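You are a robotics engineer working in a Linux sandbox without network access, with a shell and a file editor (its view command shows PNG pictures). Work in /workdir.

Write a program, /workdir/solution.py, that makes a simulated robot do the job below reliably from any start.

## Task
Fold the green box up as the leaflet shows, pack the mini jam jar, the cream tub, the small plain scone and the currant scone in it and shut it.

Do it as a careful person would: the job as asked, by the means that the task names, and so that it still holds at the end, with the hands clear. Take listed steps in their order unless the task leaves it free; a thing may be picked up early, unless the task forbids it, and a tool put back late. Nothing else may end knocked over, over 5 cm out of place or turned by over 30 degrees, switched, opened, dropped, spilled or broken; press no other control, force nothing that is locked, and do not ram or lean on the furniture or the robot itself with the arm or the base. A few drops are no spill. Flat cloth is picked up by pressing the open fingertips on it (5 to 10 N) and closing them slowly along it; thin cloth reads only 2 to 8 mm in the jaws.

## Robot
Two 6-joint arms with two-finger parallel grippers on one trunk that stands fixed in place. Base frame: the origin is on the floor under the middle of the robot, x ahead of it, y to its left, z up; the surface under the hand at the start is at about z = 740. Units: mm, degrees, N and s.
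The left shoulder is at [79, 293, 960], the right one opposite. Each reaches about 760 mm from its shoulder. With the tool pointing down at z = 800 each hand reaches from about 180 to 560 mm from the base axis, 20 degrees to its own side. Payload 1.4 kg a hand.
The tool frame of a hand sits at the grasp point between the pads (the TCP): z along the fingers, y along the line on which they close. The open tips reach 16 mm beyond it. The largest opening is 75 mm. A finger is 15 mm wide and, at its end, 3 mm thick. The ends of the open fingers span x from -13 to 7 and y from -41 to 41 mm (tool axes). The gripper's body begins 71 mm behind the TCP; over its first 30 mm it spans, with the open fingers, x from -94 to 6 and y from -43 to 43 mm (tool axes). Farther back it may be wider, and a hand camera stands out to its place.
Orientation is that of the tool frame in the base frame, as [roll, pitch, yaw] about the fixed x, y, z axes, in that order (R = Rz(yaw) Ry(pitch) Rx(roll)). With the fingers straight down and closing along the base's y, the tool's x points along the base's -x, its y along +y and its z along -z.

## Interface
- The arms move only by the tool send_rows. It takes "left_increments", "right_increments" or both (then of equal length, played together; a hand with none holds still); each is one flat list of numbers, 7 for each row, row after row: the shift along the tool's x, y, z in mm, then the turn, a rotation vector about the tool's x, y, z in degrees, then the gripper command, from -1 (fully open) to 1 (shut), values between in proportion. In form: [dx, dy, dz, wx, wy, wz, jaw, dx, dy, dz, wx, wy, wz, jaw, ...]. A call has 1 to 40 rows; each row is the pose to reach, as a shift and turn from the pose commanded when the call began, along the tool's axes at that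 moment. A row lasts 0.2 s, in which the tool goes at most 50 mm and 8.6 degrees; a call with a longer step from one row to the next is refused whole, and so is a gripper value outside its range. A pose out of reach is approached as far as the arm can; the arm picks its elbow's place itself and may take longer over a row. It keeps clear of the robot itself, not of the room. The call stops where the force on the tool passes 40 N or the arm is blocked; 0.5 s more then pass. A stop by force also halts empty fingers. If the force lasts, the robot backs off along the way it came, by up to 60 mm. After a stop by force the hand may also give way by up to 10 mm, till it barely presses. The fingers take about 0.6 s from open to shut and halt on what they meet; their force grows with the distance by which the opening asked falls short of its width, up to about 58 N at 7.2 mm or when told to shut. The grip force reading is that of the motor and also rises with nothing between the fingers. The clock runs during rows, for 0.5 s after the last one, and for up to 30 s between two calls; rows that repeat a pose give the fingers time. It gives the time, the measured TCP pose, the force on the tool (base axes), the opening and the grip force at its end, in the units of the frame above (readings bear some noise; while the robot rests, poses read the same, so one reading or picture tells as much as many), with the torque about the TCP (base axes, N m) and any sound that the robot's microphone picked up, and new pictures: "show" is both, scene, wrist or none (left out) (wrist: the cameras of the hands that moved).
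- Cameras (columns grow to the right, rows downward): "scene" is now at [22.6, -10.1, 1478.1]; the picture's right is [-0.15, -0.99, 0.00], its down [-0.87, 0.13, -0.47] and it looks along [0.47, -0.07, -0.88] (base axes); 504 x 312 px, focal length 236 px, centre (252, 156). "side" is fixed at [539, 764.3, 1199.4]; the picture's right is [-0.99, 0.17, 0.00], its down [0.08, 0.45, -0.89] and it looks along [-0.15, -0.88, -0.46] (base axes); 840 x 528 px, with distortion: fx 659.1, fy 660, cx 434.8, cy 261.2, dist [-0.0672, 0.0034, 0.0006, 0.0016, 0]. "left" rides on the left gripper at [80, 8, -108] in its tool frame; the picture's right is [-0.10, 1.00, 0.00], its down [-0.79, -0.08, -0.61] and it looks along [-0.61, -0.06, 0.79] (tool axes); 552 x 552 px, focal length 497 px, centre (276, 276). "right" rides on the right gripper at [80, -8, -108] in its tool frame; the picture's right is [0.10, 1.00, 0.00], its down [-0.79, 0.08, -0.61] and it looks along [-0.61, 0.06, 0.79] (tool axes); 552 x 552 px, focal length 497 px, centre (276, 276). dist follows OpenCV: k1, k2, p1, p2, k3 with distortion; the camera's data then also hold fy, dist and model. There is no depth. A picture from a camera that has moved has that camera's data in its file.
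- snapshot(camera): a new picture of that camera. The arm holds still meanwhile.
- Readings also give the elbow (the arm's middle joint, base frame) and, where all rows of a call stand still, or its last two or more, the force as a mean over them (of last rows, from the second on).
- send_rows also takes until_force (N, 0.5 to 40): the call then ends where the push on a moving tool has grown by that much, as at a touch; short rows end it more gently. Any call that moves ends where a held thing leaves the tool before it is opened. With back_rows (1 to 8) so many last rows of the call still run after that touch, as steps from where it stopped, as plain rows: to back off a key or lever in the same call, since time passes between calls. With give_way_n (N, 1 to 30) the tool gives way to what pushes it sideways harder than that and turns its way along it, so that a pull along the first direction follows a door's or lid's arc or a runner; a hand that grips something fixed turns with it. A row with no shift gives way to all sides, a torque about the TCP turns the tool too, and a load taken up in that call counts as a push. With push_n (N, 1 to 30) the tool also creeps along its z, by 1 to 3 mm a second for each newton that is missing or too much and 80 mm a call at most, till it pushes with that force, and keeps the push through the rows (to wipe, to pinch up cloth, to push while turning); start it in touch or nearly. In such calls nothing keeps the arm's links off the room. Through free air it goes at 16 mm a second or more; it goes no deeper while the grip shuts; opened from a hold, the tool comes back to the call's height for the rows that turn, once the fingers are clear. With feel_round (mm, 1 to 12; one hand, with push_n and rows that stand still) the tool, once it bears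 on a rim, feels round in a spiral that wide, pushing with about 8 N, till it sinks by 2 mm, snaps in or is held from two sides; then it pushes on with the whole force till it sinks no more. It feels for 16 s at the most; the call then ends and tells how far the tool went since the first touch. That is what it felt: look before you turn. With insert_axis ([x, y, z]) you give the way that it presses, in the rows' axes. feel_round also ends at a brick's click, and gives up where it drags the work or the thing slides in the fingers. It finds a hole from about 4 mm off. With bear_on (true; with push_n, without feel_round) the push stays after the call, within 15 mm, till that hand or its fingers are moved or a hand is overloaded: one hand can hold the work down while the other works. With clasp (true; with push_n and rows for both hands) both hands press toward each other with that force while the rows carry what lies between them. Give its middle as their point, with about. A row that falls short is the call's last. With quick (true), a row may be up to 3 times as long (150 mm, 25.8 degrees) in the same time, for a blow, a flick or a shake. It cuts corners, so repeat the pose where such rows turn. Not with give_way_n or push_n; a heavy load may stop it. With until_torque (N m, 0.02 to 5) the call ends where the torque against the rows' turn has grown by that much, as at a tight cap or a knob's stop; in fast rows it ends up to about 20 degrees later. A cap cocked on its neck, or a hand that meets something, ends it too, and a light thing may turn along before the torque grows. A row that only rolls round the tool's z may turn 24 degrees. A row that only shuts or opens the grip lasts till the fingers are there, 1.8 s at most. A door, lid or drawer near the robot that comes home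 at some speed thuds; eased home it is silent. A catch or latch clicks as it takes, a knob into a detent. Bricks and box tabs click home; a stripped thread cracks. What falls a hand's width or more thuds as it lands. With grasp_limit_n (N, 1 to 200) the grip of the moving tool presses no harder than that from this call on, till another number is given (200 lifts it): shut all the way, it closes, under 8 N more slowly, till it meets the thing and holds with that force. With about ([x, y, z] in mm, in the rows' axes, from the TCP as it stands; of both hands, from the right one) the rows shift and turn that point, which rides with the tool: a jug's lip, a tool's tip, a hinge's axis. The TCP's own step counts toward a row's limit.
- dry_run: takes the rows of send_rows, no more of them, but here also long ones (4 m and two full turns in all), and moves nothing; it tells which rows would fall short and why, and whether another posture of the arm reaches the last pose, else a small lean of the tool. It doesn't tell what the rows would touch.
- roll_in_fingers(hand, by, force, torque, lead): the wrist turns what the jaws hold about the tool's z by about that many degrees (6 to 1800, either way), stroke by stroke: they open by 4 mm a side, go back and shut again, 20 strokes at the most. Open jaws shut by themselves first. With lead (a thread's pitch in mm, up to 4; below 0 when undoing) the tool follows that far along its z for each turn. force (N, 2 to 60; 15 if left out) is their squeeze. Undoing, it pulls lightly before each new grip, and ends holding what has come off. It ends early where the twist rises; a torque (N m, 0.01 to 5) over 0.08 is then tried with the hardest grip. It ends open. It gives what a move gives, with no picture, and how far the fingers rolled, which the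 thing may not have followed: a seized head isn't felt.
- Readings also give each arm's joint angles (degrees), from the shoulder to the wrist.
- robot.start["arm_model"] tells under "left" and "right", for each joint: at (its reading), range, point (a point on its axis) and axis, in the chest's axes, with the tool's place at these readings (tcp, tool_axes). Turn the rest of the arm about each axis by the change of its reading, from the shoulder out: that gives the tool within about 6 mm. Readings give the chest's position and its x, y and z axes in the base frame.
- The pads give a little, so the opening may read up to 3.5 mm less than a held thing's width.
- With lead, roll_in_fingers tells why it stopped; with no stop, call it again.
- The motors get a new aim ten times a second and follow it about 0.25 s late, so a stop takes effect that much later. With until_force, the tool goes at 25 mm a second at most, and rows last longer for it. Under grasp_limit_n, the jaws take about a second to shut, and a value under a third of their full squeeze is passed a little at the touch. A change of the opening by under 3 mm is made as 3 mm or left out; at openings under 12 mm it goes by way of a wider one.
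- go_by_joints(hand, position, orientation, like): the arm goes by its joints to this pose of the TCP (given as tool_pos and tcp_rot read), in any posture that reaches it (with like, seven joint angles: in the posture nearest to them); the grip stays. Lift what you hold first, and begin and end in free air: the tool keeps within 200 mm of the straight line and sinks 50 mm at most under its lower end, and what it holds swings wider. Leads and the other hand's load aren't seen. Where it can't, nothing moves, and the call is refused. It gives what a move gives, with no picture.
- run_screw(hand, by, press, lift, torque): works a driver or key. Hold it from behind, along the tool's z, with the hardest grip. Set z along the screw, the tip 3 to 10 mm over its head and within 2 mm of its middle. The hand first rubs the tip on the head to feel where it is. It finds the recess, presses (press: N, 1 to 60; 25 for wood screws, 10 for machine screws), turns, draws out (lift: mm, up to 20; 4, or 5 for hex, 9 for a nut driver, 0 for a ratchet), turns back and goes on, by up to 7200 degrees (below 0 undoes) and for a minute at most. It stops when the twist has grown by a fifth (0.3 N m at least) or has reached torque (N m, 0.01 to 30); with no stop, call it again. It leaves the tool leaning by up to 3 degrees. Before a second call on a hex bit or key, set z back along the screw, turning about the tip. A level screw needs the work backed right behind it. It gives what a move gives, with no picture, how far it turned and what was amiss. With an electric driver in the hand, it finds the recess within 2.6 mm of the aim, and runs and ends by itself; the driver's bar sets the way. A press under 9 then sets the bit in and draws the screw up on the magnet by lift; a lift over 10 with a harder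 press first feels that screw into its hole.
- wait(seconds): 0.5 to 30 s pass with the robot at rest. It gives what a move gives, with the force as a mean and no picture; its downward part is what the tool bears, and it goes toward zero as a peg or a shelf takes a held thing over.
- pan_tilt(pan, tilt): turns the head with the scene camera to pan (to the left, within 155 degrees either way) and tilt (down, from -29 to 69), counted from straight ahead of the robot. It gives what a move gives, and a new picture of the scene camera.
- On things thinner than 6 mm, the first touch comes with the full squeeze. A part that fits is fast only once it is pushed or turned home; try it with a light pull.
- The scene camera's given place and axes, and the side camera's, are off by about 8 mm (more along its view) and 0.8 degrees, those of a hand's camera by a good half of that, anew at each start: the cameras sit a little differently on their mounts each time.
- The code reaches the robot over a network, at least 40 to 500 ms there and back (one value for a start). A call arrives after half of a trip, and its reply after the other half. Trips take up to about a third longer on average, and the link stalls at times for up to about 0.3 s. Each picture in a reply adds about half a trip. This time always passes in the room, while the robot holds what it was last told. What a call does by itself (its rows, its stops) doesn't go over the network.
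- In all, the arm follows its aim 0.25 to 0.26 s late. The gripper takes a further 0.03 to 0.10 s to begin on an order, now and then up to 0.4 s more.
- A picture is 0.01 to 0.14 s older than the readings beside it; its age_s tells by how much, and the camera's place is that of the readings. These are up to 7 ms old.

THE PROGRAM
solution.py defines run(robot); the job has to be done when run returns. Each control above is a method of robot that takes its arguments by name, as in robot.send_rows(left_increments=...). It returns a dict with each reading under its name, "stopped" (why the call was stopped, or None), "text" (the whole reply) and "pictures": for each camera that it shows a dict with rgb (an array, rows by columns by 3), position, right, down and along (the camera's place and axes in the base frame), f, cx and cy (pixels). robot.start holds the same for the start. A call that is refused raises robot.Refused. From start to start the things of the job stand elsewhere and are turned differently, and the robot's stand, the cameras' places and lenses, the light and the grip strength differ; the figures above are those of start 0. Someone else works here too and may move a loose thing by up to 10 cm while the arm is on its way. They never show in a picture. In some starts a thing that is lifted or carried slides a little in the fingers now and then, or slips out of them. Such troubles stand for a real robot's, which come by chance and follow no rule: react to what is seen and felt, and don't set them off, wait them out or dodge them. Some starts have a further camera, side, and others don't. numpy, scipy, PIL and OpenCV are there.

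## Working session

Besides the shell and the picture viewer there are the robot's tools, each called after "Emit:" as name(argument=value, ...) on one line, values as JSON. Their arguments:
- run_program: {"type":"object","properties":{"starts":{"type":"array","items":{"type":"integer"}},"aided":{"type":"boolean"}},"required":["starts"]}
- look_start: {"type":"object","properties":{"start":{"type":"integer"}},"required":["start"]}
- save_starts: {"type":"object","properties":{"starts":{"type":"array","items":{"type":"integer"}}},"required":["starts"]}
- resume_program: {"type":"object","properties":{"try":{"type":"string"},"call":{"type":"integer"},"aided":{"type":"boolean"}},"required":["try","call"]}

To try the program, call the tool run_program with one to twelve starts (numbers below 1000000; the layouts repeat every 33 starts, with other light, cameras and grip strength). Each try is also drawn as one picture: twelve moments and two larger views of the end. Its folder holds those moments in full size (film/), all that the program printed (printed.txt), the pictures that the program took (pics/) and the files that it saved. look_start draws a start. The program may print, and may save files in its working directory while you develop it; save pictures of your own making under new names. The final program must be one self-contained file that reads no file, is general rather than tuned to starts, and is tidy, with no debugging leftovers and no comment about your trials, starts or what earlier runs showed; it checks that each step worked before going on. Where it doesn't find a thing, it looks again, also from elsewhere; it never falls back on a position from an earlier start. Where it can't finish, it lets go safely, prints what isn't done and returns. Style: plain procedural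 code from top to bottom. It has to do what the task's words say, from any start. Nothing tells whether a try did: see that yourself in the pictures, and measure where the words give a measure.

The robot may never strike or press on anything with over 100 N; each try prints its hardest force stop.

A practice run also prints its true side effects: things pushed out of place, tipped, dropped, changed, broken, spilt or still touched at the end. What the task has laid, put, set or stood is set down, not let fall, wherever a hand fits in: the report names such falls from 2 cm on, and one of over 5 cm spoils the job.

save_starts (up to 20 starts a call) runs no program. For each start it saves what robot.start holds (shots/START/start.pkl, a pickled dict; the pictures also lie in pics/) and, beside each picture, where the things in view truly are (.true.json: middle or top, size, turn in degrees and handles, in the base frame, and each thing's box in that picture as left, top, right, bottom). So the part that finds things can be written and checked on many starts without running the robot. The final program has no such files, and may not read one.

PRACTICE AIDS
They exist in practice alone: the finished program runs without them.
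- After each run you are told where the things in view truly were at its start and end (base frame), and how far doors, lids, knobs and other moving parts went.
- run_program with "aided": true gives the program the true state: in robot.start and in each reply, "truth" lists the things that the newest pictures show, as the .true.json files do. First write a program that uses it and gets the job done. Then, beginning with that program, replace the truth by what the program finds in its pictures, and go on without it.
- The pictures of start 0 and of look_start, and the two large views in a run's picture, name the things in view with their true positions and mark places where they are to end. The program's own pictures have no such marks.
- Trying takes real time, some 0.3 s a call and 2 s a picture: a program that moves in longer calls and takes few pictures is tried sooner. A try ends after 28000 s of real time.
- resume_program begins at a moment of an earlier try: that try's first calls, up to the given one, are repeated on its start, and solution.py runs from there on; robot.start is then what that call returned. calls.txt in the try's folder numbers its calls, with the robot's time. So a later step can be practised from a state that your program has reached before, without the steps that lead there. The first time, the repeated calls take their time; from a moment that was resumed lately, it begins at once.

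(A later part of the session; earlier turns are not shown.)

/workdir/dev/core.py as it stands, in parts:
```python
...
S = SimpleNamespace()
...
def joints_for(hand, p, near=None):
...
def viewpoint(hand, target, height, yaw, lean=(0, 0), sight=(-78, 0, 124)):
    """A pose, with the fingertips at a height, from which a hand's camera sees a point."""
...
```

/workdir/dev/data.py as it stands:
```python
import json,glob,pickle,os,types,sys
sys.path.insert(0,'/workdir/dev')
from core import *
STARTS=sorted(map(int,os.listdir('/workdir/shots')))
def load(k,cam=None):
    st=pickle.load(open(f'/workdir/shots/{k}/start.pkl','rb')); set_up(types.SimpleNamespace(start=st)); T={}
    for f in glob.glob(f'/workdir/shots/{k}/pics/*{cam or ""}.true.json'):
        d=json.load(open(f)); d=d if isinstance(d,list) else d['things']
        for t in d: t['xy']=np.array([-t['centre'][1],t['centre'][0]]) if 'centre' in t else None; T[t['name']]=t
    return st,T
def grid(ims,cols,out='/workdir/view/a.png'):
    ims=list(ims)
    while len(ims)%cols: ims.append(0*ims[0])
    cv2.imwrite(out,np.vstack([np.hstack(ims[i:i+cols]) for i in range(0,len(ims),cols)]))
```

```bash
cd /workdir && sed -n 260,542p src/f_carry.py
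```

```text
            call("wait", seconds=0.5)
        else:
            set_jaws(hand, gap - 3.2)
    return force >= 1 and 33 <= gap < 66


def bring(hand, *poses, step=22):
    """Take the held thing through poses. Returns whether it is still in the jaws."""
    for _ in range(2):
        if not holds(hand) or move(hand, *[changed(p, gap=here(hand)[6]) for p in poses],
                                   step=step, spin=5, again=False):
            break
        poses = S.to_go[hand]
    kept = holds(hand)
    if S.held and not kept:
        S.things[S.held[1]], S.held = tip(hand)[:2], None
    return kept


def grip(hand, name, p):
    """Go down round a thing and lift it. Returns whether it came along."""
    move(hand, p, step=12)
    if tip(hand)[2] < p[2] + 8:
        gap, force = GRIPS[THINGS[name]]
        set_jaws(hand, gap, grasp_limit_n=force)
        state(hand, f"closed {name} {S.reply[hand + '_grasp_force']}")  #DEV
        if bring(hand, changed(p, z=LIFTED), step=12):
            S.held = hand, name, p
            return True
    set_jaws(hand, 75, grasp_limit_n=200)
    return False


def pick(name, hands, leans):
    """Take a thing up, looking for it anew if it has gone. Returns the hand and its lean, or None
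    if these hands and leans do not get at it."""
    tried = []
    for attempt in range(8):
        cost, hand, yaw, lean = best_grasp(name, S.things[name], hands, leans, tried)
        log("grasp", name, round(cost, 1), hand, round(yaw), lean)  #DEV
        if np.isinf(cost):
            return None
        rest(OTHER[hand])
        view = viewpoint(hand, np.r_[S.things[name], 30], 150, yaw, sight=(-45, 0, 124))
        travel(hand, grasp_pose(S.things[name], yaw, lean, z=62) if view is None else view)
        place = spot_closely(hand, name)
        if place is not None:
            S.things[name], p = place, grasp_pose(place, yaw, lean)
            if crowding(hand, p, name) > cost + 5:
                continue
            travel(hand, changed(p, z=58), 100)
            if (attempt > 3 or still_there(hand, name)) and grip(hand, name, p):
                return hand, lean
        tried.append(yaw)
        find_things([name])
    raise Failed(f"the {name} could not be picked up")


def laden_crowding(hand, name, p):
    """By how many mm a hand, and the thing in it, come too near to anything else."""
    lack = [66 - np.linalg.norm(p[:2] - place) for other, place in S.things.items() if other != name and p[2] < 64]
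    lack += [38 - room(S.air_room, p)] if p[2] < 150 else []
    return crowding(hand, changed(p, gap=50), name) + max([0, *lack])


def carry(hand, name, p):
    """Carry the held thing to above a pose. It goes round what is in the way rather than high over it."""
    way, least = (p - here(hand))[:3] * (1, 1, 0), np.inf
    aside = np.cross(Z, way) / max(np.linalg.norm(way), 1)
    for height, detour in [*itertools.product((LIFTED, 66, 100), (0, 60, -60, 130, -130)), (160, 0)]:
        cost = (height / 40) ** 2 + abs(detour) / 50
        if cost < least:
            start, end = changed(here(hand), z=height), changed(p, z=height)
            middle = changed((start + end) / 2, detour * aside)
            poses = [eased(hand, q) for q in [*line(start, middle, 45), *line(middle, end, 45)[1:]]]
            cost += max(laden_crowding(hand, name, q) for q in poses[1:])
            if cost <= least:
                least, best = cost, poses
                chosen = height, detour  #DEV
    log("carry", *chosen, round(np.linalg.norm(way)), np.round(least))  #DEV
    return bring(hand, *best)


def set_down(hand, name, *poses):
    """Lower the held thing through poses till it all but stands, so that it is not pressed on the ground,
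    and open the jaws. Returns whether it came along."""
    bring(hand, *poses[:-1], changed(poses[-1], 12 * Z), step=12)
    arrived = bring(hand, changed(poses[-1], 2 * Z), step=4)
    state(hand, f"put {name} {S.reply[hand + '_grasp_force']}")  #DEV
    set_jaws(hand, 2 * KINDS[THINGS[name]][0] + 10, grasp_limit_n=200)
    S.held = None
    move(hand, eased(hand, changed(here(hand), z=max(here(hand)[2], 60))), step=20)
    return arrived


# ---------------------------------------------------------------- making room

OUTLINE = EDGE_POINT[EDGE_CUT][::3, :2]
# Where leaning grippers come low while they fold: half width, and from and to in y.
WORK_ZONES = ((395, -100, 110), (330, -175, 215), (200, -260, 500))
# For each stage of the folding: whether the lid still lies low, the box's best and least distance
# from the robot, the turns that it may have, and the discs about it (x, y, radius) that have to be free.
STAGES = {
    "sides": (False, 388, 378, [0],
              ((-315, 20, 90), (315, 20, 90), (175, 140, 15), (147, 110, 10), (87, 155, 10), (0, 165, 10))),
    "left ears": (True, 388, 388, [0], ((-270, 110, 45),)),
    "first ear": (True, 400, 320, [0, -10, -20], ((200, 145, 20), (250, 155, 20), (320, 135, 15))),
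    "front wall": (True, 400, 395, [0], ()),
}


def blank_crowding(box, margin):
    """How badly the flat blank fits at a place."""
    points = turned(OUTLINE, box[2]) + box[:2]
    return (np.sum(np.maximum(margin - room(S.air_room, points), 0) ** 2)
            + np.sum(np.maximum(PLATFORM_Y - points[:, 1], 0) ** 2))


def choose_sites():
    """A place for each stage of the folding. They differ only as far as a cramped table asks."""
    S.sites, last = {}, 0
    for stage, (lid_low, best, nearest, turns, discs) in STAGES.items():
        def cost(site):
            lack = [max(radius - room(S.air_room, site[:2] + turned(spot, site[2])), 0) for *spot, radius in discs]
            return (lid_low * blank_crowding(site, 28) + 8 * np.sum(np.square(lack))
                    + 0.1 * (site[0] - last) ** 2 + 0.5 * (site[1] - best) ** 2 + 60 * abs(site[2]))

        S.sites[stage] = min((np.array([x, y, yaw], float) for x in range(-240, 101, 5)
                              for y in range(best, nearest - 1, -5) for yaw in turns), key=cost)
        last = S.sites[stage][0]


def next_stage(box, site):
    """Where to drag the blank next on its way to a site."""
    def rubbing(step, margin):
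        return sum(blank_crowding(box + step * share, margin) for share in (0.5, 1, (1, 1, 0.5), (0.6, 0.6, 1)))

    way = np.r_[site[:2] - box[:2], wrap(site[2] - box[2])]
    stages = max(np.linalg.norm(way[:2]) / 60, abs(way[2]) / 16)
    if stages < 0.35 or stages < 1 and rubbing(way, 15) < 30:
        return box + way
    way /= max(np.ceil(stages), 2)
    shifts = [np.array([x, y, 0]) for x in range(-48, 49, 12) for y in range(-48, 49, 12)]
    return box + way + min(shifts, key=lambda shift: shift @ shift + rubbing(way + shift, 32))


def in_the_way(site, margin):
    """The cells of the table's map that the blank crosses on its way to a site or that the folding needs."""
    box, cells = S.x[BOX], on_blank(TABLE, S.x[BOX], margin + 30)
    for _ in range(14):
        box = next_stage(box, site)
        cells |= on_blank(TABLE, box, margin + 35)
    for stage, (lid_low, *_) in STAGES.items():
        x, y = turned(TABLE - S.sites[stage][:2], -S.sites[stage][2]).transpose(2, 0, 1)
        for half, near, far in WORK_ZONES[lid_low:]:
            cells |= (abs(x) < half + margin) & (y > near - margin) & (y < far + margin)
    return cells


def parking_place(name, tolls, hand, lean):
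    """Cost, place and pose of the best place to which a hand with this lean can bring a thing."""
    places = TABLE[::3, ::3].reshape(-1, 2)
    costs = np.linalg.norm(places - S.things[name], axis=1) / 20 + tolls[::3, ::3].ravel()
    costs += 5 * np.maximum(50 - room(S.floor_room, places), 0) + np.maximum(100 - room(S.air_room, places), 0)
    span = np.linalg.norm(places - S.arm[hand].links[0][:2], axis=1)
    costs += np.maximum(span - 455 - 4.5 * lean, 0) + np.maximum(span - 540, 0) / 10
    costs += np.maximum(340 - places[:, 1], 0) + 2 * np.maximum(abs(places[:, 0]) - 550, 0)
    for other in S.things.keys() - {name}:
        costs += 3 * np.maximum(110 - np.linalg.norm(places - S.things[other], axis=1), 0)
    best = np.inf, None, None
    for k in np.argsort(costs)[:240:6]:
        if costs[k] < best[0] - 4:
            cost, _, yaw, _ = best_grasp(name, places[k], [hand], [lean])
            if cost + costs[k] < best[0]:
                best = cost + costs[k], places[k], grasp_pose(places[k], yaw, lean)
    return best


def park(name, tolls):
    """Move a thing to a better place. The tolls tell how bad each cell of the table's map is."""
    for _ in range(5):
        grasps = [best_grasp(name, S.things[name], [hand], [lean])
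                  for hand in HANDS for lean in (5, 14, 22, 32, 42, 47, 51)]
        plans = [(cost, hand, lean, *parking_place(name, tolls, hand, lean))
                 for cost, hand, _, lean in grasps if cost < min(grasps)[0] + 12]
        _, hand, lean, cost, place, p = min(plans, key=lambda plan: plan[0] + plan[3], default=[None] * 6)
        if place is None:
            raise Failed(f"the {name} cannot be moved out of the way")
        if pick(name, [hand], [lean]):
            log("park", name, place, np.round(cost), lean)  #DEV
            carry(hand, name, p)
            if set_down(hand, name, p):
                S.things[name] = place
                return
            find_things([name])
    raise Failed(f"the {name} could not be moved")


def clear_site(site):
    """Move the things that are in the way of the folding. If there is no room on a thing's own side,
    it goes to the middle, and from there with the other hand."""
    for _ in range(10):
        find_things(THINGS)
        needed = in_the_way(site, 0)
        names = [name for name in THINGS if room(1.0 * needed, S.things[name]) > 0.5]
        if not names:
            return
        name = min(names, key=lambda n: best_grasp(n, S.things[n], HANDS, (22, 42))[0])
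        middle = (abs(TABLE[..., 0]) < 20) & (abs(S.things[name][0]) > 80)
        park(name, np.where(middle, 20, 1000 * in_the_way(site, 18)))
    raise Failed("there is no room to fold the box")


def stroke(hand, a, b, most_lean):
    """Poses at either end of a pressing fingertip's way between two points, or None where it has no room."""
    s = SIDE[hand]
    for yaw, out, ahead in ((0, 25, 0), (0, 20, -25), (90, 0, -25), (90, 0, 15)):
        ends = [eased(hand, pose(*q, 3, s * yaw, (s * out, ahead))) for q in (a, b)]
        if all(q[1] > S.table_front + 25 and np.linalg.norm(q[4:6]) < most_lean and crowding(hand, q, None) < 12
               and platform_room(hand_spheres(hand, changed(q, (0, -25, -35)))) > 10 for q in ends):
            return ends
    return None


def drag(goal):
    """Slide the blank with a pressing fingertip of each hand. It follows them only in part, and turns
    with them only if they are far apart."""
    box = S.x[BOX].copy()
    first, last = box - 0.2 * (goal - box), box + (goal - box) * (1.05, 1.05, 1.4)
    ways = [[turned(spot, q[2]) + q[:2] for q in (first, last)]
            for spot in ((-165, 0), (165, 0), (0, 195), (0, -65), (-60, 70), (60, 70))]
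    pairs = [(left, right) for left in ways for right in ways if min(right[k][0] - left[k][0] for k in (0, 1)) > 60]
    pairs.sort(key=lambda pair: -np.linalg.norm(pair[0][0] - pair[1][0]))
    for most_lean, (left, right) in itertools.product((62, 90), pairs):
        pair = {"left": stroke("left", *left, most_lean), "right": stroke("right", *right, most_lean)}
        if all(pair.values()) and all(hands_apart(a, b) > 15 for a, b in zip(*pair.values())):
            break
    else:
        raise Failed("the hands do not reach the flat box")
    log("pair", [q[0][:6].round() for q in pair.values()])  #DEV
    move_both({hand: route(hand, changed(a, z=12), 120) for hand, (a, b) in pair.items()}, step=35, spin=7)
    move_both({hand: [a, changed(a, push=-7 * Z)] for hand, (a, b) in pair.items()}, step=8)
    pull = {hand: 3.5 * (b - a)[:3] / max(np.linalg.norm((b - a)[:3]), 10) - 7 * Z for hand, (a, b) in pair.items()}
    count = int(max(np.linalg.norm((b - a)[:3]) for a, b in pair.values()) / 9) + 2
    move_both({hand: [changed(q, push=pull[hand]) for q in np.linspace(a, b, count)] + [changed(b, push=-7 * Z)]
               for hand, (a, b) in pair.items()}, step=12)
    move_both({hand: [b, changed(b, z=40)] for hand, (a, b) in pair.items()}, step=15)
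    log("dragged", box, "->", goal)  #DEV


def bring_blank(site):
    """Drag the blank to the site, with its lid away from the robot."""
    for attempt in range(22):
        locate_blank()
        slack = 1 + attempt // 8
        if np.linalg.norm(S.x[BOX][:2] - site[:2]) < 9 * slack and abs(S.x[BOX][2] - site[2]) < 3 * slack:
            return
        clear_site(site)
        drag(next_stage(S.x[BOX], site))
    raise Failed("the flat box could not be slid into place")


def get_ready():
    """Look round, learn the arms' errors, and lay the blank out with room about it."""
    for hand in HANDS:
        jump(hand, rest_pose(hand))
    call("pan_tilt", pan=0, tilt=HEAD_TILT)
    calibrate()
    shot = locate_blank()
    spot_all(shot, TABLE, THINGS)
    map_room(shot)
    find_things(THINGS)
    map_room(shot)
    choose_sites()
    site = S.sites["first ear"]
    log("site", S.sites)  #DEV
    save("cal")  #DEV
    bring_blank(site)
    calibrate()
    bring_blank(site)
    clear_site(site)
```

```bash
cd /workdir && tools/x.sh && cat dev/core.py && cat runs/136_start3018/pics/038_scene.json && sed -n 1,86p src/d_see.py && grep -n "def joints_for" -A32 src/b_model.py
```

```text
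"""Fold the flat mailer box, pack the four cream-tea things in it and shut it.

Lengths are in mm and angles in degrees. The work is done in the table frame: x to the robot's
right, y ahead of it, z up from the table top. The box frame has its origin in the middle of the
box's floor, x toward its right side wall and y toward its lid.
"""
import itertools
import re
from types import SimpleNamespace

import cv2
import numpy as np
from scipy import ndimage
from scipy.optimize import lsq_linear
from scipy.spatial.transform import Rotation

HANDS = ("left", "right")
SIDE = {"left": -1, "right": 1}
OTHER = {"left": "right", "right": "left"}
TABLE_AXES = np.array([[0.0, -1, 0], [1, 0, 0], [0, 0, 1]])
TABLE_ORIGIN = np.array([0.0, 0, 740])
X, Y, Z = np.eye(3)

S = SimpleNamespace()


class Failed(Exception):
    """A step could not be done."""


def turn(vector):
    """Rotation matrix of a rotation vector."""
    return cv2.Rodrigues(np.radians(np.array(vector, float)))[0]


def turn_vector(matrix):
    return Rotation.from_matrix(matrix).as_rotvec(degrees=True)


def turned(point, angle):
    """A point of the plane, turned about the origin."""
    return np.asarray(point, float) @ turn(Z * angle)[:2, :2].T


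def sin(angle):
    return np.sin(np.radians(angle))


def cos(angle):
    return np.cos(np.radians(angle))


def wrap(angle):
    return (angle + 180) % 360 - 180


# ---------------------------------------------------------------- the blank

CARD = 3.0
WALL_Y, LID_Y, TUCK_Y = 61.5, 127.3, 247.5
EAR_X, SIDE_X, TOP_X, INNER_X, EDGE_X, WING_X = 99.6, 103.3, 169.3, 176.0, 237.9, 91.3


def mirrored(outline, x=-1, y=1):
    return [(x * a, y * b) for a, b in reversed(outline)]


def whole(half, x=-1, y=1):
    return half + mirrored(half, x, y)


def make_panels():
    """Name -> parent, a point and the axis of its crease, and its outline on the flat blank."""
    ear = [(EAR_X, 64.2), (151, 64.2), (155.4, 68), (155.4, 110), (128, 123.3), (EAR_X, 125)]
    wing = [(WING_X, 129.5), (105, 133), (117, 140.3), (132, 156), (147.4, 181), (147.4, 221),
            (WING_X, 240)]
    tuck = [(87, TUCK_Y), (87, 288), (84, 297.5), (77, 304.5), (67, 307.8)]
    front = [(0, -117), (7, -119), (10.5, -127), (EAR_X, -127), (EAR_X, -WALL_Y)]
    panels = {
        "floor": (None, (0, WALL_Y), -X, whole([(SIDE_X, -WALL_Y), (SIDE_X, WALL_Y)])),
        "front": ("floor", (0, -WALL_Y), -X, front + mirrored(front[1:])),
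        "back": ("floor", (0, WALL_Y), X, whole([(EAR_X, WALL_Y), (EAR_X, LID_Y)])),
        "lid": ("back", (0, LID_Y), X, whole([(WING_X, LID_Y), (WING_X, TUCK_Y)])),
        "tuck": ("lid", (0, TUCK_Y), X, whole(tuck)),
    }
    for hand, s in SIDE.items():
        for name, parent, x, outline in (
                ("outer", "floor", SIDE_X, whole([(SIDE_X, -62.5), (TOP_X, -62.5)], 1, -1)),
                ("top", hand + " outer", TOP_X, whole([(TOP_X, -59), (INNER_X, -58.7)], 1, -1)),
                ("inner", hand + " top", INNER_X, whole([(INNER_X, -58.7), (EDGE_X, -55.8)], 1, -1)),
                ("front ear", "front", EAR_X, mirrored(ear, 1, -1)),
                ("back ear", "back", EAR_X, ear),
                ("wing", "lid", WING_X, wing)):
            panels[f"{hand} {name}"] = (parent, (s * x, 0), -s * Y,
                                        outline if s > 0 else mirrored(outline))
    return panels


PANELS = make_panels()
NAMES = list(PANELS)
SLOTS = [[(x, y), (x, y + 25.5), (x + 5.5, y + 25.5), (x + 5.5, y)]
         for x in (-98.5, 93) for y in (-45, 19.5)]


def make_blank_map():
    """Picture of the flat blank, 2 pixels a mm, that holds each panel's number plus one."""
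    image = np.zeros((1300, 1300), np.uint8)
    shapes = [(k + 1, PANELS[name][3]) for k, name in enumerate(NAMES)] + [(0, s) for s in SLOTS]
    for value, outline in shapes:
        cv2.fillPoly(image, [np.int32((np.array(outline) + 325) * 16)], value, shift=3)
    return image


BLANK_MAP = make_blank_map()


def panel_at(points):
    """Number of the panel at each point of the flat blank, -1 where there is none."""
    cell = np.clip(np.round((points[..., :2] + 325) * 2), 0, 1299).astype(int)
    return BLANK_MAP[cell[..., 1], cell[..., 0]].astype(int) - 1


def make_edges():
    """Points along all panels' edges: panel, place, outward normal, and whether the edge is cut."""
    shapes = [(k, PANELS[name][3]) for k, name in enumerate(NAMES)] + [(0, s) for s in SLOTS]
    rows = []
    for k, outline in shapes:
        corners = np.array(outline, float)
        for a, b in zip(corners, np.roll(corners, -1, 0)):
            length = np.linalg.norm(b - a)
            count = int(length / 4.5)
            normal = np.array([b[1] - a[1], a[0] - b[0]]) / length
            rows += [(k, *(a + (b - a) * (i + 0.5) / count), 0, *normal, 0) for i in range(count)]
    rows = np.array(rows)
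    rows = rows[(abs(rows[:, 1]) < EDGE_X - 0.5) | (abs(abs(rows[:, 2]) - 32) > 12)]
    cut = panel_at(rows[:, 1:4] + rows[:, 4:7]) < 0
    return rows[:, 0].astype(int), rows[:, 1:4], rows[:, 4:7], cut


EDGE_PANEL, EDGE_POINT, EDGE_NORMAL, EDGE_CUT = make_edges()

# The estimate is one vector: each arm's errors, the head camera's, the box's place, its creases.
# The floor's "crease" is its tilt against the table: the blank can rock back on its lid.
ARM = {"left": 0, "right": 32}
HEAD = slice(64, 70)
BOX = slice(70, 73)
CREASE = {name: 73 + k for k, name in enumerate(NAMES)}
SIZE = 73 + len(NAMES)


def panel_frames(x):
    """Rotation and shift that take each panel's middle plane from the flat blank to the table."""
    frames = {None: (turn(Z * x[BOX][2]), np.array([*x[BOX][:2], CARD / 2]))}
    for name in NAMES:
        parent, point, axis, _ = PANELS[name]
        point = np.array([*point, 0.0])
        rotation, shift = frames[parent]
        fold = turn(axis * x[CREASE[name]])
        frames[name] = (rotation @ fold, shift + rotation @ (point - fold @ point))
    return np.array([frames[name][0] for name in NAMES]), np.array([frames[name][1] for name in NAMES])


def carries(name, child):
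    """Whether folding the crease of one panel moves the other."""
    return child is not None and (name == child or carries(name, PANELS[child][0]))


CARRIED = {name: np.array([carries(name, child) for child in NAMES]) for name in CREASE}


def crease(name):
    return S.x[CREASE[name]]


def expect(index, value=None, spread=0.0, afresh=False):
    """Tell the estimate that some of its entries may have changed."""
    index = np.atleast_1d(np.arange(SIZE)[index])
    if afresh:
        S.cov[index] = 0
        S.cov[:, index] = 0
    if value is not None:
        S.x[index] = value
    S.cov[index, index] += np.square(spread)


def expect_crease(name, angle, spread):
    expect(CREASE[name], angle, spread, afresh=True)


# ---------------------------------------------------------------- the arms

JOINTS = [0, 1, 3, 4, 5, 6]
STIFFNESS = np.array([80, 80, 80, 10, 10, 10]) * 1000.0
FRICTION_LAG = np.array([0.27, 0.7, 0.57, 0.42, 0.47, 0.42])
SERVO_BIAS = np.array([0, 0, -0.2, 0.05, 0, 0])
BACKLASH = np.array([0.17, 0.05, 0.03, 0.07, 0.04, 0.06])
# Spread of an arm's errors: joint zeros, the six links, the stand's tilt, the camera's mount.
ARM_SPREAD = np.r_[0.8, 0.8, 0.8, 2.2, 1.8, 3, [6] * 3, [2] * 15, 0.4, 0.4, 3.5, 2, 5, [0.3] * 3]
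STRAIGHTEST_ELBOW = 22
PLATFORM_Y, PLATFORM_HIGH = 160, 125
FINGERS_DOWN = np.array([[0.0, -1, 0], [-1, 0, 0], [0, 0, -1]])


def read_pose(hand):
    place = TABLE_AXES @ (np.array(S.reply[hand + "_tool_pos"]) - TABLE_ORIGIN)
    axes = Rotation.from_euler("xyz", S.reply[hand + "_tcp_rot"], degrees=True).as_matrix()
    return place, TABLE_AXES @ axes


def make_arm(hand):
    model = S.reply["arm_model"][hand]
    chest = np.array(S.reply["chest position"]) - TABLE_ORIGIN
    axes = np.array(model["axis"])[JOINTS] @ TABLE_AXES.T
    points = (np.r_[np.array(model["point"])[JOINTS], [model["tcp"]]] + chest) @ TABLE_AXES.T
    limits = np.array(model["range"])[JOINTS]
    limits[2, 0] = STRAIGHTEST_ELBOW
    return SimpleNamespace(
        zero=np.array(model["at"])[JOINTS], limits=limits,
        axes=axes / np.linalg.norm(axes, axis=1)[:, None], links=np.diff(points, axis=0, prepend=0),
        tool=Rotation.from_matrix(TABLE_AXES @ np.array(model["tool_axes"]).T).as_matrix(),
        way=np.zeros(6), mount=None, sightings=[], mounted=False, unsure=False)


def chain(hand, joints, errors=np.zeros(32)):
    """The tool's place and axes at these joint angles, and each joint's point, axis and frame."""
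    arm = S.arm[hand]
    frame, place = turn([*errors[24:26], 0]), arm.links[0] + errors[6:9]
    points, axes, frames = [], [], []
    for i in range(6):
        points.append(place)
        axes.append(frame @ arm.axes[i])
        frame = frame @ turn(arm.axes[i] * (joints[i] + errors[i] - arm.zero[i]))
        frames.append(frame)
        place = place + frame @ (arm.links[i + 1] + (errors[9 + 3 * i:12 + 3 * i] if i < 5 else 0))
    return place, frame @ arm.tool, np.array(points), np.array(axes), frames


def arm_errors(hand, x=None):
    return (S.x if x is None else x)[ARM[hand]:ARM[hand] + 32]


def joint_margin(hand, joints):
    limits = S.arm[hand].limits
    return min((joints - limits[:, 0]).min(), (limits[:, 1] - joints).min())


def solve_joints(hand, place, axes, joints, errors=np.zeros(32)):
    """Joint angles for a tool pose, and how far the nearest one is from its limit."""
    for _ in range(40):
        got_place, got_axes, points, joint_axes, _ = chain(hand, joints, errors)
        miss = np.r_[place - got_place, 3.5 * turn_vector(axes @ got_axes.T)]
        if abs(miss).max() < 0.1:
            return joints, joint_margin(hand, joints)
        slope = np.r_[np.radians(np.cross(joint_axes, got_place - points)).T, 3.5 * joint_axes.T]
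        step = np.linalg.solve(slope.T @ slope + 0.005 * np.eye(6), slope.T @ miss)
        joints = joints + step * min(1, 20 / abs(step).max())
    return joints, -99.0


def read_joints(hand):
    rough = np.array(S.reply[hand + "_joint angles"])[JOINTS]
    return solve_joints(hand, *read_pose(hand), rough)[0]


def link_angles(hand):
    return read_joints(hand) - BACKLASH * S.arm[hand].way


def true_pose(hand):
    return chain(hand, link_angles(hand), arm_errors(hand))[:2]


def body_spheres(hand, joints, gap):
    """The gripper, its camera, the wrist and the forearm as rows of centre and radius."""
    place, axes, points, _, _ = chain(hand, joints, arm_errors(hand))
    rods = [((-43, 0, -95), (-43, 0, -175), 31), ((-10, 0, -112), (70, 0, -112), 10),
            ((87, 0, -112), (87, 0, -112), 24)]
    for s in (-1, 1):
        y = s * gap / 2
        rods += [((2, y + s * 2, 11), (0, y + s * 5, -12), 6),
                 ((-4, y + s * 9, -26), (-4, y + s * 12, -50), 12),
                 ((-12, y + s * 4, -2), (-42, y + s * 8, -33), 7),
                 ((-28, y + s * 11, -45), (-84, y + s * 11, -58), 12),
                 ((-10, s * 22, -72), (-80, s * 22, -72), 20)]
    rods = [(place + axes @ a, place + axes @ b, r) for a, b, r in rods]
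    wrist = place + axes @ (-43, 0, -168)
    housing = wrist + (points[4] - wrist) * 72 / np.linalg.norm(points[4] - wrist)
    rods += [(wrist, housing, 32), (housing, points[3], 34), (points[3], points[2], 36),
             (points[2], points[1], 36)]
    return np.array([(*c, r) for a, b, r in rods
                     for c in np.linspace(a, b, int(np.linalg.norm(b - a) / r) + 2)])


def platform_room(spheres):
    """How far a hand and its forearm are from the platform that the robot stands on."""
    beyond = np.maximum(spheres[:-7, 1:3] - (PLATFORM_Y, PLATFORM_HIGH), 0)
    return (np.linalg.norm(beyond, axis=1) - spheres[:-7, 3]).min()


# ---------------------------------------------------------------- moving

def pose(x, y, z, yaw=0, lean=(0, 0), gap=0, finger=0, push=(0, 0, 0), bear=0):
    """A hand's pose. At yaw 0 its camera is toward the robot and its jaws close along x; lean tips
    its body toward x and y. The place is that of the middle between the fingertips, or with finger
    1 or -1 that of the inner edge of the fingertip that is on the right or left at yaw 0.
    push is the force in N with which that point is to bear on what it meets there, or with bear the
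    point that lies so far up the fingers."""
    return np.array([x, y, z, yaw, *lean, gap, finger, *push, bear], float)


def pose_of(point, axes, gap=0, finger=0, push=(0, 0, 0), bear=0):
    """The pose with the tool's axes as given."""
    up = -axes[:, 2]
    lean = up[:2] * np.degrees(np.arccos(min(up[2], 1))) / max(np.linalg.norm(up[:2]), 1e-9)
    level = turn([lean[1], -lean[0], 0]) @ axes
    yaw = np.degrees(np.arctan2(level[0, 0], -level[1, 0]))
    return pose(*point, yaw, lean, gap, finger, push, bear)


def changed(p, shift=(0, 0, 0), z=None, gap=None, push=(0, 0, 0)):
    p = p.copy()
    p[:3] += shift
    p[8:11] = push
    p[2], p[6] = p[2] if z is None else z, p[6] if gap is None else gap
    return p


def on_box(p):
    """A pose given in the box frame, in the table frame."""
    x, y, yaw = S.x[BOX]
    return np.r_[turned(p[:2], yaw) + (x, y), p[2], p[3] + yaw, turned(p[4:6], yaw), p[6:8],
                 turned(p[8:10], yaw), p[10:]]


def to_box(point):
    return np.r_[turned(point[:2] - S.x[BOX][:2], -S.x[BOX][2]), point[2:3]]


def tip_offset(p):
    return np.array([2, -p[7] * p[6] / 2, 16])


def tool_pose(p):
    axes = turn([-p[5], p[4], 0]) @ turn(Z * p[3]) @ FINGERS_DOWN
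    return p[:3] - axes @ tip_offset(p), axes


def tip(hand):
    """Where the point of the hand that its last pose named has truly got to."""
    place, axes = true_pose(hand)
    return place + axes @ tip_offset(S.arm[hand].goal)


def joints_for(hand, p, near=None):
    if near is None:
        out = p[:2] - S.arm[hand].links[0][:2]
        heading = -SIDE[hand] * np.degrees(np.arctan2(out[0], out[1]))
        near = np.array([heading, 30, 90, 60, 90, 0.0])
        near[5] = heading - SIDE[hand] * p[3]
    return solve_joints(hand, *tool_pose(p), near, arm_errors(hand))


def nearest_joints(hand, p, near):
    """Joint angles for a pose. Where their limits do not allow it, the tool's turn gives way."""
    joints, margin = joints_for(hand, p, near)
    if margin > 3:
        return joints
    low, high = S.arm[hand].limits.T + [[3], [-3]]
    joints, axes = np.clip(near, low, high), tool_pose(p)[1]
    for _ in range(30):
        place, got_axes, points, joint_axes, _ = chain(hand, joints, arm_errors(hand))
        place = place + got_axes @ tip_offset(p)
        miss = np.r_[p[:3] - place, 0.3 * turn_vector(axes @ got_axes.T), np.zeros(6)]
        slope = np.r_[np.radians(np.cross(joint_axes, place - points)).T, 0.3 * joint_axes.T, 0.1 * np.eye(6)]
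        step = lsq_linear(slope, miss, (np.maximum(low - joints, -10), np.minimum(high - joints, 10)), "bvls").x
        joints = joints + step
        if abs(step).max() < 0.03:
            break
    note_bend(hand, p, miss)  #DEV
< truncated lines 380-2290 >
...{"laid out": get_ready, "folded": fold_box, "packed": pack, "shut": shut}
    try:
        for name, step in list(steps.items()):
            step()
            del steps[name]
            save(name.replace(" ", "_"))  #DEV
    except (Failed, robot.Refused) as trouble:
        print(f"Not done: the box is not {', '.join(steps)}. Reason: {trouble}.")
        note_failure()  #DEV
        for hand in HANDS:
            try:
                withdraw(hand)
            except (Failed, robot.Refused):
                print(f"The {hand} hand could not get clear.")

# development hooks, appended to the build
import pickle, os
np.set_printoptions(suppress=True, linewidth=220, precision=1)
LOG = open('log.txt', 'a') if 'runs' in os.getcwd() else None
TRUTH = {}
SHOW = [False]
PEEK = [False]
def log(*a): print(f'#{getattr(S, "calls", 0)}', *a, file=LOG, flush=True)
def note_truth(r):
    extra = [k for k in r if not k.startswith(('left', 'right', 'chest', 'head')) and k not in ('clock', 'stopped', 'text', 'pictures', 'truth', 'taken', 'arm_model', 'stops so far')]
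    if extra: log('EXTRA', {k: r[k] for k in extra})
    for l in r.get('text', '').split('\n'):
        if any(w in l for w in ('sound', 'click', 'thud', 'heard', 'microphone')): log('TEXT', l[:200])
    if r.get('truth') and r.get('pictures'):
        TRUTH.clear(); TRUTH.update({t['name']: t for t in r['truth']})
def short(n): return ''.join(w[0] if w in ('left', 'right') else w[:2].capitalize() for w in n.replace(' wall', '').replace('lid wing', 'wing').replace(' flap', '').split())
def truth(tag=''):
    b = TRUTH.get('green box')
    log(tag, 'TRUTH', ' '.join(f"{short(n[10:])}={t['now']:.0f}" for n, t in sorted(TRUTH.items()) if 'now' in t and abs(t['now']) > 0.7), b and (-b['centre'][1], b['centre'][0], b['centre'][2], b['yaw'] + 90, b['tilt']))
def estimate(tag=''):
    log(tag, 'EST', ' '.join(f"{short(n)}={crease(n):.0f}" for n in sorted(CREASE) if abs(crease(n)) > 0.7), S.x[BOX])
def state(h, tag=''):
    log(tag, h[0], 'tip', to_box(tip(h)), 'err', tip(h) - here(h)[:3], 'F', TABLE_AXES @ S.reply[h + '_force'], 'gap', S.reply[h + '_finger_gap'], S.reply.get('sound', ''))
def show_fit(shot, pixels, met, change, prior):
    if not SHOW[0]: return
    log('fit', shot.camera, f'{met.sum()}/{len(met)}', change[:9])
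    im = shot.rgb[..., ::-1].copy(); im[shot.hidden > 0] //= 2
    for p, m in zip(pixels, met): cv2.circle(im, (int(p[0]), int(p[1])), 1, (0, 255, 255) if m else (0, 0, 255), -1)
    os.makedirs('fit', exist_ok=True); cv2.imwrite(f'fit/{S.calls:03d}_{shot.camera}.jpg', im)
def save(name):
    pickle.dump({k: v for k, v in S.__dict__.items() if k not in ('robot', 'reply')}, open(name + '.pkl', 'wb')); log('SAVED', name)
def restore(robot, path):
    S.packed, S.held, S.heard = [], None, ""
    S.__dict__.update(pickle.load(open(path, 'rb'))); S.robot, S.reply = robot, robot.start
    if len(S.x) < SIZE: S.x = np.insert(S.x, 73, 0); S.cov = np.insert(np.insert(S.cov, 73, 0, 0), 73, 0, 1)
    for a in S.arm.values(): a.goal = np.r_[a.goal, np.zeros(12 - len(a.goal))]
def fold_state(**angles):
    x = S.x.copy()
    for k, v in angles.items():
        for n in CREASE:
            if n == k.replace('_', ' ') or n.endswith(' ' + k.replace('_', ' ')) and k not in ('front', 'back'): x[CREASE[n]] = v
    return x
_G = np.array([(a, b, 0) for a in np.arange(-240, 241, 5.) for b in np.arange(-127, 310, 5.)]); _K = panel_at(_G); _G, _K = np.r_[_G[_K >= 0], EDGE_POINT], np.r_[_K[_K >= 0], EDGE_PANEL]
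def panel_cloud(x):
    R, t = panel_frames(x); return np.einsum('nij,nj->ni', R[_K], _G) + t[_K]
def spheres_at(h, p):
    j, m = joints_for(h, p); return body_spheres(h, j, p[6]), m
def clear_panels(sp, x, skip=(), ignore=0, at=None):
    P = panel_cloud(x); k = np.array([not any(NAMES[i] == s for s in skip) for i in range(len(NAMES))])[_K]
    if ignore: sp = sp[np.linalg.norm(sp[:, :3] - at, axis=1) > ignore]
    d = np.linalg.norm(sp[:, None, :3] - P[k][None], axis=2) - sp[:, 3:] - 1.5; i = np.unravel_index(d.argmin(), d.shape)
    return round(d[i]), NAMES[_K[k][i[1]]]
def clear_arms(a, b): return round((np.linalg.norm(a[:, None, :3] - b[None, :, :3], axis=2) - a[:, None, 3] - b[None, :, 3]).min())
def offline(box=(0, 390, 0)):
    import types
    set_up(types.SimpleNamespace(start=pickle.load(open('/workdir/shots/2/start.pkl', 'rb')))); S.x[BOX] = box
def peek(tag='', cam='side'):
    seen = {}
    for c in cam.split('+'): call('snapshot', camera=c); seen.update(TRUTH)
    TRUTH.update(seen); truth(tag)

def note_move(plans):
    if LOG is None: return
    with open('moves.txt', 'a') as f:
        for h in plans:
            a = S.arm[h]; c = solve_joints(h, *a.command, a.joints)[0]
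            print(SIDE[h], *np.r_[a.goal, a.joints, c, read_joints(h), a.way, S.reply[h + '_force']].round(3), file=f)
from scipy.spatial import ConvexHull
def _hull(v): return ConvexHull(np.array(v, float)).equations
def _box(x, y, z): return _hull([(a, b, c) for a in x for b in y for c in z])
_FINGER = {'tip': _hull([(x, y, z) for z, xs, t in ((16, (-4, 7.5), 2.5), (-8, (-26, 7.5), 6.5)) for x in xs for y in (0, t)]),
           'finger': _hull([(x, y, z) for z, xs, t in ((-8, (-26, 7.5), 6.5), (-29, (-45, 7.5), 15)) for x in xs for y in (0, t)]),
           'root': _hull([(x, y, z) for z, xs, t in ((-29, (-45, 7.5), 15), (-50, (-93, 7.5), 23), (-66, (-93, 7.5), 23)) for x in xs for y in (0, t)])}
_BODY = {'plate': _box((-94, 7), (-43, 43), (-80, -66)), 'motor': _box((-70, -12), (-29, 29), (-200, -80)), 'strut': _box((-12, 75), (-12, 12), (-120, -104)), 'camera': _box((70, 104), (-24, 24), (-127, -88))}
def grip_clear(p, x, skip=(), parts=None):
    "least distances of the gripper's parts to panels and table: list of (distance, part, panel)"
    place, axes = tool_pose(p); keep = ~np.isin(_K, [NAMES.index(s) for s in skip]); L = (panel_cloud(x)[keep] - place) @ axes; K = _K[keep]; out = []
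    F = np.c_[L[:, 0], abs(L[:, 1]) - p[6] / 2, L[:, 2]]
    for group, Q in ((_FINGER, F), (_BODY, L)):
        for name, eq in group.items():
            d = (Q @ eq[:, :3].T + eq[:, 3]).max(1) - 1.5
            for k in np.unique(K[d < 30]): out.append((round(d[K == k].min()), name, short(NAMES[k])))
    for name, v in (('root', [(-93, s * (p[6] / 2 + 23), -50) for s in (-1, 1)]), ('plate', [(a, b, -66) for a in (-94, 7) for b in (-43, 43)]), ('camera', [(a, b, c) for a in (70, 104) for b in (-24, 24) for c in (-127, -88)])):
        out.append((round((place + np.array(v) @ axes.T)[:, 2].min()), name, 'table'))
    return sorted(out)
def platform_clear(sp):
    sp = sp[:-7]; d = np.c_[np.maximum(sp[:, 1] - np.where(sp[:, 2] > 60, 160, 140), 0), np.maximum(sp[:, 2] - 125, 0)]
    return round((np.linalg.norm(d, axis=1) - sp[:, 3]).min())
def report(h, p, x, tag='', other=None, under=6):
    sp, m = spheres_at(h, p); seen = {}
    for d, part, panel in grip_clear(p, x):
        if d < under: seen.setdefault((part, panel), d)
    print(tag, f'j{m:.0f} pl{platform_clear(sp)}', '' if other is None else f'arm{clear_arms(sp, other)}', ' '.join(f'{a}/{b}:{d}' for (a, b), d in seen.items()))

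def cheat(h=None, off=(0, 0)):
    "set the estimate from the truth"
    peek('cheat', 'side+scene'); b = TRUTH['green box']; rock = b['tilt']
    S.x[BOX] = (-b['centre'][1] + off[0], b['centre'][0] - 61.5 * (1 - cos(rock)) + off[1], b['yaw'] + 90); S.x[CREASE['floor']] = rock
    for n, t in TRUTH.items():
        k = n[10:].replace(' wall top', ' top').replace(' wall', '').replace('lid wing', 'wing').replace(' flap', '').replace('lid tuck', 'tuck')
        if 'now' in t and k in CREASE: S.x[CREASE[k]] = t['now']
        elif 'now' in t: log('UNKNOWN', n)

def true_name(n): return n[10:].replace(' wall top', ' top').replace(' wall', '').replace('lid wing', 'wing').replace(' flap', '').replace('lid tuck', 'tuck')
def compare(tag=''):
    "estimate against the truth of the newest picture"
    b = TRUTH.get('green box'); out = []; T = {true_name(n): t['now'] for n, t in TRUTH.items() if 'now' in t and n.startswith('green box')}
    if b: T['floor'] = b['tilt']; out.append(f"d{S.x[BOX] - (-b['centre'][1], b['centre'][0] - 61.5 * (1 - cos(b['tilt'])), b['yaw'] + 90)}")
    out += [f"{short(n)}={crease(n):.0f}" + (f"/{T[n]:.0f}" if n in T and abs(T[n] - crease(n)) > 1.5 else '' if n in T else '?') for n in NAMES if abs(crease(n)) > 1.5 or abs(T.get(n, 0)) > 1.5]
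    log('CMP', tag, S.x[BOX], *out)
_KEPT = {}
def keep_truth(merge=False):
    if merge: TRUTH.update({k: v for k, v in _KEPT.items() if k not in TRUTH})
    _KEPT.clear(); _KEPT.update(TRUTH)
def peek(tag='', cam='scene'):
    if 'truth' not in S.robot.start or not PEEK[0]: return
    seen = {}
    for c in cam.split('+'): call('snapshot', camera=c); seen.update(TRUTH)
    TRUTH.update(seen); truth(tag)

def note_room(h, p):
    sp = spheres_at(h, p)[0]; a = platform_clear(sp); b = clear_arms(sp, spheres_at(OTHER[h], S.arm[OTHER[h]].goal)[0])
    if a < 12 or b < 10: log('TIGHT', h, 'platform', a, 'arms', b, p[:7])

def note_failure():
    import traceback
    log('FAILED', traceback.format_exc().splitlines()[-1], [f'{f.name}:{f.lineno}' for f in traceback.extract_tb(__import__('sys').exc_info()[2])]); save('failed')
_BEND = {}
def note_bend(h, p, miss):
    b = np.linalg.norm(miss[3:6]) / 0.3
    if b > 3 and b > _BEND.get(S.calls, 0) + 4: _BEND[S.calls] = b; log('BEND', h, round(b), p[:6])
def where():
    import traceback
    return '/'.join([f.name for f in traceback.extract_stack() if f.name not in ('where', 'move', 'move_both', 'note_study', 'study', 'inspect', 'glance')][-2:])

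def truth_now():
    b = TRUTH.get('green box'); T = {true_name(n): t['now'] for n, t in TRUTH.items() if 'now' in t and n.startswith('green box')}
    if b: T['floor'] = b['tilt']; T['BOX'] = (-b['centre'][1], b['centre'][0] - 61.5 * (1 - cos(b['tilt'])), b['yaw'] + 90)
    return T
def note_study(shots, scans):
    if LOG is None: return
    os.makedirs('study', exist_ok=True)
    light = [dict(camera=s.camera, png=cv2.imencode('.png', s.rgb)[1], hidden=cv2.imencode('.png', s.hidden)[1], f=s.f, centre=s.centre, given=s.given, joints=s.joints) for s in shots]
    pickle.dump(dict(x=S.x, cov=S.cov, arm=S.arm, shots=light, scans=scans, truth=truth_now(), where=where(), packed=S.packed), open(f'study/{S.calls:03d}.pkl', 'wb'))
def load_study(path):
    global robot_mask
    d = pickle.load(open(path, 'rb')); S.x, S.cov, S.arm, S.packed = d['x'], d['cov'], d['arm'], d['packed']; shots = []
    for l in d['shots']:
        shot = SimpleNamespace(camera=l['camera'], rgb=cv2.imdecode(l['png'], -1), hidden=cv2.imdecode(l['hidden'], -1), f=l['f'], centre=l['centre'], given=l['given'], joints=l['joints'])
        aim_camera(shot); add_colours(shot); shots.append(shot)
    return d, shots
{"position": [28.5, 0.0, 1483.1], "right": [0.0008, -1.0, 0.0], "down": [-0.8477, -0.0007, -0.5305], "along": [0.5305, 0.0004, -0.8477], "f": 256.9, "cx": 252.0, "cy": 156.0, "age_s": 0.039}# ---------------------------------------------------------------- seeing the box

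def given_camera(picture):
    view = Rotation.from_matrix(np.array([picture[k] for k in ("right", "down", "along")]).T)
    return TABLE_AXES @ (np.array(picture["position"]) - TABLE_ORIGIN), TABLE_AXES @ view.as_matrix()


def project(shot, points):
    local = (points - shot.eye) @ shot.view
    return local[..., :2] / np.maximum(local[..., 2:], 1) * shot.f + shot.centre


def rays(shot, pixels):
    flat = (np.asarray(pixels, float) - shot.centre) / shot.f
    return np.concatenate([flat, np.ones_like(flat[..., :1])], -1) @ shot.view.T


def sample(image, pixels, outside=0.0):
    return ndimage.map_coordinates(image, [pixels[..., 1] - 0.5, pixels[..., 0] - 0.5], np.float32,
                                   order=1, cval=outside)


def aim_camera(shot):
    """Set a picture's camera by the estimate, and how its place and turn depend on the estimate."""
    slope = np.zeros((6, SIZE))
    if shot.camera == "scene":
        shot.eye, shot.view = shot.given[0] + S.x[HEAD][:3], turn(S.x[HEAD][3:]) @ shot.given[1]
        slope[:, HEAD] = np.eye(6)
    else:
        errors, (offset, view) = arm_errors(shot.camera), S.arm[shot.camera].mount
        place, axes, points, joint_axes, frames = chain(shot.camera, shot.joints, errors)
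        shot.eye, shot.view = place + axes @ (offset + errors[26:29]), axes @ turn(errors[29:]) @ view
        turns = np.r_[joint_axes, [X, Y]]
        shifts = np.radians(np.cross(turns, shot.eye - np.r_[points, points[:1], points[:1]]))
        own = slope[:, ARM[shot.camera]:ARM[shot.camera] + 32]
        own[:, [0, 1, 2, 3, 4, 5, 24, 25]] = np.c_[shifts, turns].T
        own[:3, 6:24] = np.hstack([np.eye(3), *frames[:5]])
        own[:3, 26:29] = own[3:, 29:] = axes
    shot.slope = slope


def cover(shot, mask, spheres):
    depths = (spheres[:, :3] - shot.eye) @ shot.view[:, 2]
    for centre, radius, depth in zip(project(shot, spheres[:, :3]), spheres[:, 3], depths):
        if depth > radius and abs(centre).max() < 3000:
            stretch = np.sqrt(1 + np.sum(((centre - shot.centre) / shot.f) ** 2))
            cv2.circle(mask, np.int32(centre).tolist(), int(radius * shot.f / depth * stretch), 1, -1)


def robot_mask(shot):
    """Where the robot's own parts hide the table in a picture."""
    mask = np.zeros(shot.rgb.shape[:2], np.uint8)
    for hand in HANDS:
        gap = S.reply[hand + "_finger_gap"]
        if hand != shot.camera:
            cover(shot, mask, body_spheres(hand, link_angles(hand), gap) + (0, 0, 0, 6))
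            continue
        place, axes = true_pose(hand)
        parts = [[(8, y, z) for y in (-47, 47) for z in (-64, -80)] + [(-94, -47, -64), (-94, 47, -64)]]
        for s in (-1, 1):
            parts.append([(x, s * (gap / 2 + y), z) for x, thick, z in
                          ((8, 3, 16), (-5, 3, 16), (8, 25, -50), (8, 25, -66), (-94, 25, -50))
                          for y in (0, thick)])
        for part in parts:
            hull = cv2.convexHull(np.int32(project(shot, place + np.array(part) @ axes.T)))
            cv2.fillConvexPoly(mask, hull, 1)
            cv2.polylines(mask, [hull], True, 1, 14 if S.arm[hand].mounted else 50)
    return mask


def steady_picture(camera):
    """A picture taken once the arm has stopped swinging, which takes longer when it is stretched out."""
    if camera != "scene" and read_joints(camera)[2] < 65:
        call("wait", seconds=1.2)
    for _ in range(6):
        picture = call("snapshot", camera=camera)["pictures"][camera]
        if camera == "scene":
            break
        place, axes = read_pose(camera)
        if np.linalg.norm(place + axes @ S.arm[camera].mount[0] - given_camera(picture)[0]) < 1.8:
            break
        log("unsteady", np.linalg.norm(place + axes @ S.arm[camera].mount[0] - given_camera(picture)[0]))  #DEV
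        call("wait", seconds=0.8)
    return picture
```

Emit:
save_starts(starts=[3018,4000,4001,4002,4003,4004,4005,4006,4007,4008,4009,4010,4011,4012,4013,4014,4015,4016,4017,4018])

```text
shots/3018: start.pkl, pics/000_scene.true.json, pics/000_right.true.json, pics/000_left.true.json, pics/000_side.true.json
shots/4000: start.pkl, pics/000_scene.true.json, pics/000_right.true.json, pics/000_left.true.json, pics/000_side.true.json
shots/4001: start.pkl, pics/000_scene.true.json, pics/000_right.true.json, pics/000_left.true.json, pics/000_side.true.json
shots/4002: start.pkl, pics/000_scene.true.json, pics/000_right.true.json, pics/000_left.true.json, pics/000_side.true.json
shots/4003: start.pkl, pics/000_scene.true.json, pics/000_right.true.json, pics/000_left.true.json, pics/000_side.true.json
shots/4004: start.pkl, pics/000_scene.true.json, pics/000_right.true.json, pics/000_left.true.json, pics/000_side.true.json
shots/4005: start.pkl, pics/000_scene.true.json, pics/000_right.true.json, pics/000_left.true.json, pics/000_side.true.json
shots/4006: start.pkl, pics/000_scene.true.json, pics/000_right.true.json, pics/000_left.true.json, pics/000_side.true.json
shots/4007: start.pkl, pics/000_scene.true.json, pics/000_right.true.json, pics/000_left.true.json, pics/000_side.true.json
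shots/4008: start.pkl, pics/000_scene.true.json, pics/000_right.true.json, pics/000_left.true.json, pics/000_side.true.json
shots/4009: start.pkl, pics/000_scene.true.json, pics/000_right.true.json, pics/000_left.true.json, pics/000_side.true.json
shots/4010: start.pkl, pics/000_scene.true.json, pics/000_right.true.json, pics/000_left.true.json, pics/000_side.true.json
shots/4011: start.pkl, pics/000_scene.true.json, pics/000_right.true.json, pics/000_left.true.json, pics/000_side.true.json
shots/4012: start.pkl, pics/000_scene.true.json, pics/000_right.true.json, pics/000_left.true.json, pics/000_side.true.json
shots/4013: start.pkl, pics/000_scene.true.json, pics/000_right.true.json, pics/000_left.true.json, pics/000_side.true.json
shots/4014: start.pkl, pics/000_scene.true.json, pics/000_right.true.json, pics/000_left.true.json, pics/000_side.true.json
shots/4015: start.pkl, pics/000_scene.true.json, pics/000_right.true.json, pics/000_left.true.json, pics/000_side.true.json
shots/4016: start.pkl, pics/000_scene.true.json, pics/000_right.true.json, pics/000_left.true.json, pics/000_side.true.json
shots/4017: start.pkl, pics/000_scene.true.json, pics/000_right.true.json, pics/000_left.true.json, pics/000_side.true.json
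shots/4018: start.pkl, pics/000_scene.true.json, pics/000_right.true.json, pics/000_left.true.json, pics/000_side.true.json
```

```bash
cd /workdir/dev && cat > t_cover.py <<'E'
from data import *
import core as C
st,T=load(3018)
for y in (280,360,440,520,600,680):
    row=[]
    for x in (-520,-420,-320,-210,-110,0,110,320,480):
        spot=np.array([x,y],float); hand="left" if x<0 else "right"
        out=spot-S.arm[hand].links[0][:2]; s=''
        for h in (265,220,180):
            p=viewpoint(hand,np.r_[spot,30],h,np.degrees(np.arctan2(-out[0],out[1])),sight=(-45,0,124))
            s+='.' if p is None else 'x'
        row.append(s)
    print(y,row)
print(S.arm['left'].limits, S.arm['left'].links[0])
for sp in ((-263,524),(-391,493),(-320,440)):
    spot=np.array(sp,float);hand='left';out=spot-S.arm[hand].links[0][:2]
    p=viewpoint(hand,np.r_[spot,30],265,np.degrees(np.arctan2(-out[0],out[1])),sight=(-45,0,124))
    print(sp,p if p is None else (p[:6],joints_for(hand,p)))
E
python3 t_cover.py
```

```text
280 ['xxx', '.xx', '.xx', '.xx', 'xxx', 'xxx', 'xxx', '.xx', 'xxx']
360 ['xxx', 'xxx', 'xxx', 'xxx', 'xxx', 'xxx', 'xxx', 'xxx', 'xxx']
440 ['xxx', 'xxx', 'xxx', 'xxx', 'xxx', 'xxx', 'xxx', 'xxx', 'xxx']
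520 ['xxx', 'xxx', 'xxx', 'xxx', 'xxx', 'xxx', 'xxx', 'xxx', 'xxx']
600 ['xxx', 'xxx', 'xxx', 'xxx', 'xxx', 'xxx', 'xxx', 'xxx', 'xxx']
680 ['xxx', 'xxx', 'xxx', 'xxx', 'xxx', 'xxx', 'xxx', 'xxx', 'xxx']
[[-148.  173.]
 [ -88.  118.]
 [  22.  175.]
 [ -88.   88.]
 [   2.  178.]
 [-118.  118.]] [-299.9   60.   179.1]
(-263, 524) (array([-270.9,  424.7,  265. ,   -4.5,   -0.8,  -10. ]), (array([ 4.5, 22.8, 66.8, 80.5, 90. ,  0. ]), np.float64(7.54354419524941)))
(-391, 493) (array([-370.5,  395.6,  265. ,   11.9,    2.1,   -9.8]), (array([-11.9,  17. ,  74.7,  78.3,  90. ,   0. ]), np.float64(9.655204566960421)))
(-320, 440) (array([-314.7,  340.6,  265. ,    3. ,    0.5,  -10. ]), (array([-3. ,  2.8, 91.4, 75.8, 90. ,  0. ]), np.float64(12.232630912314903)))
```

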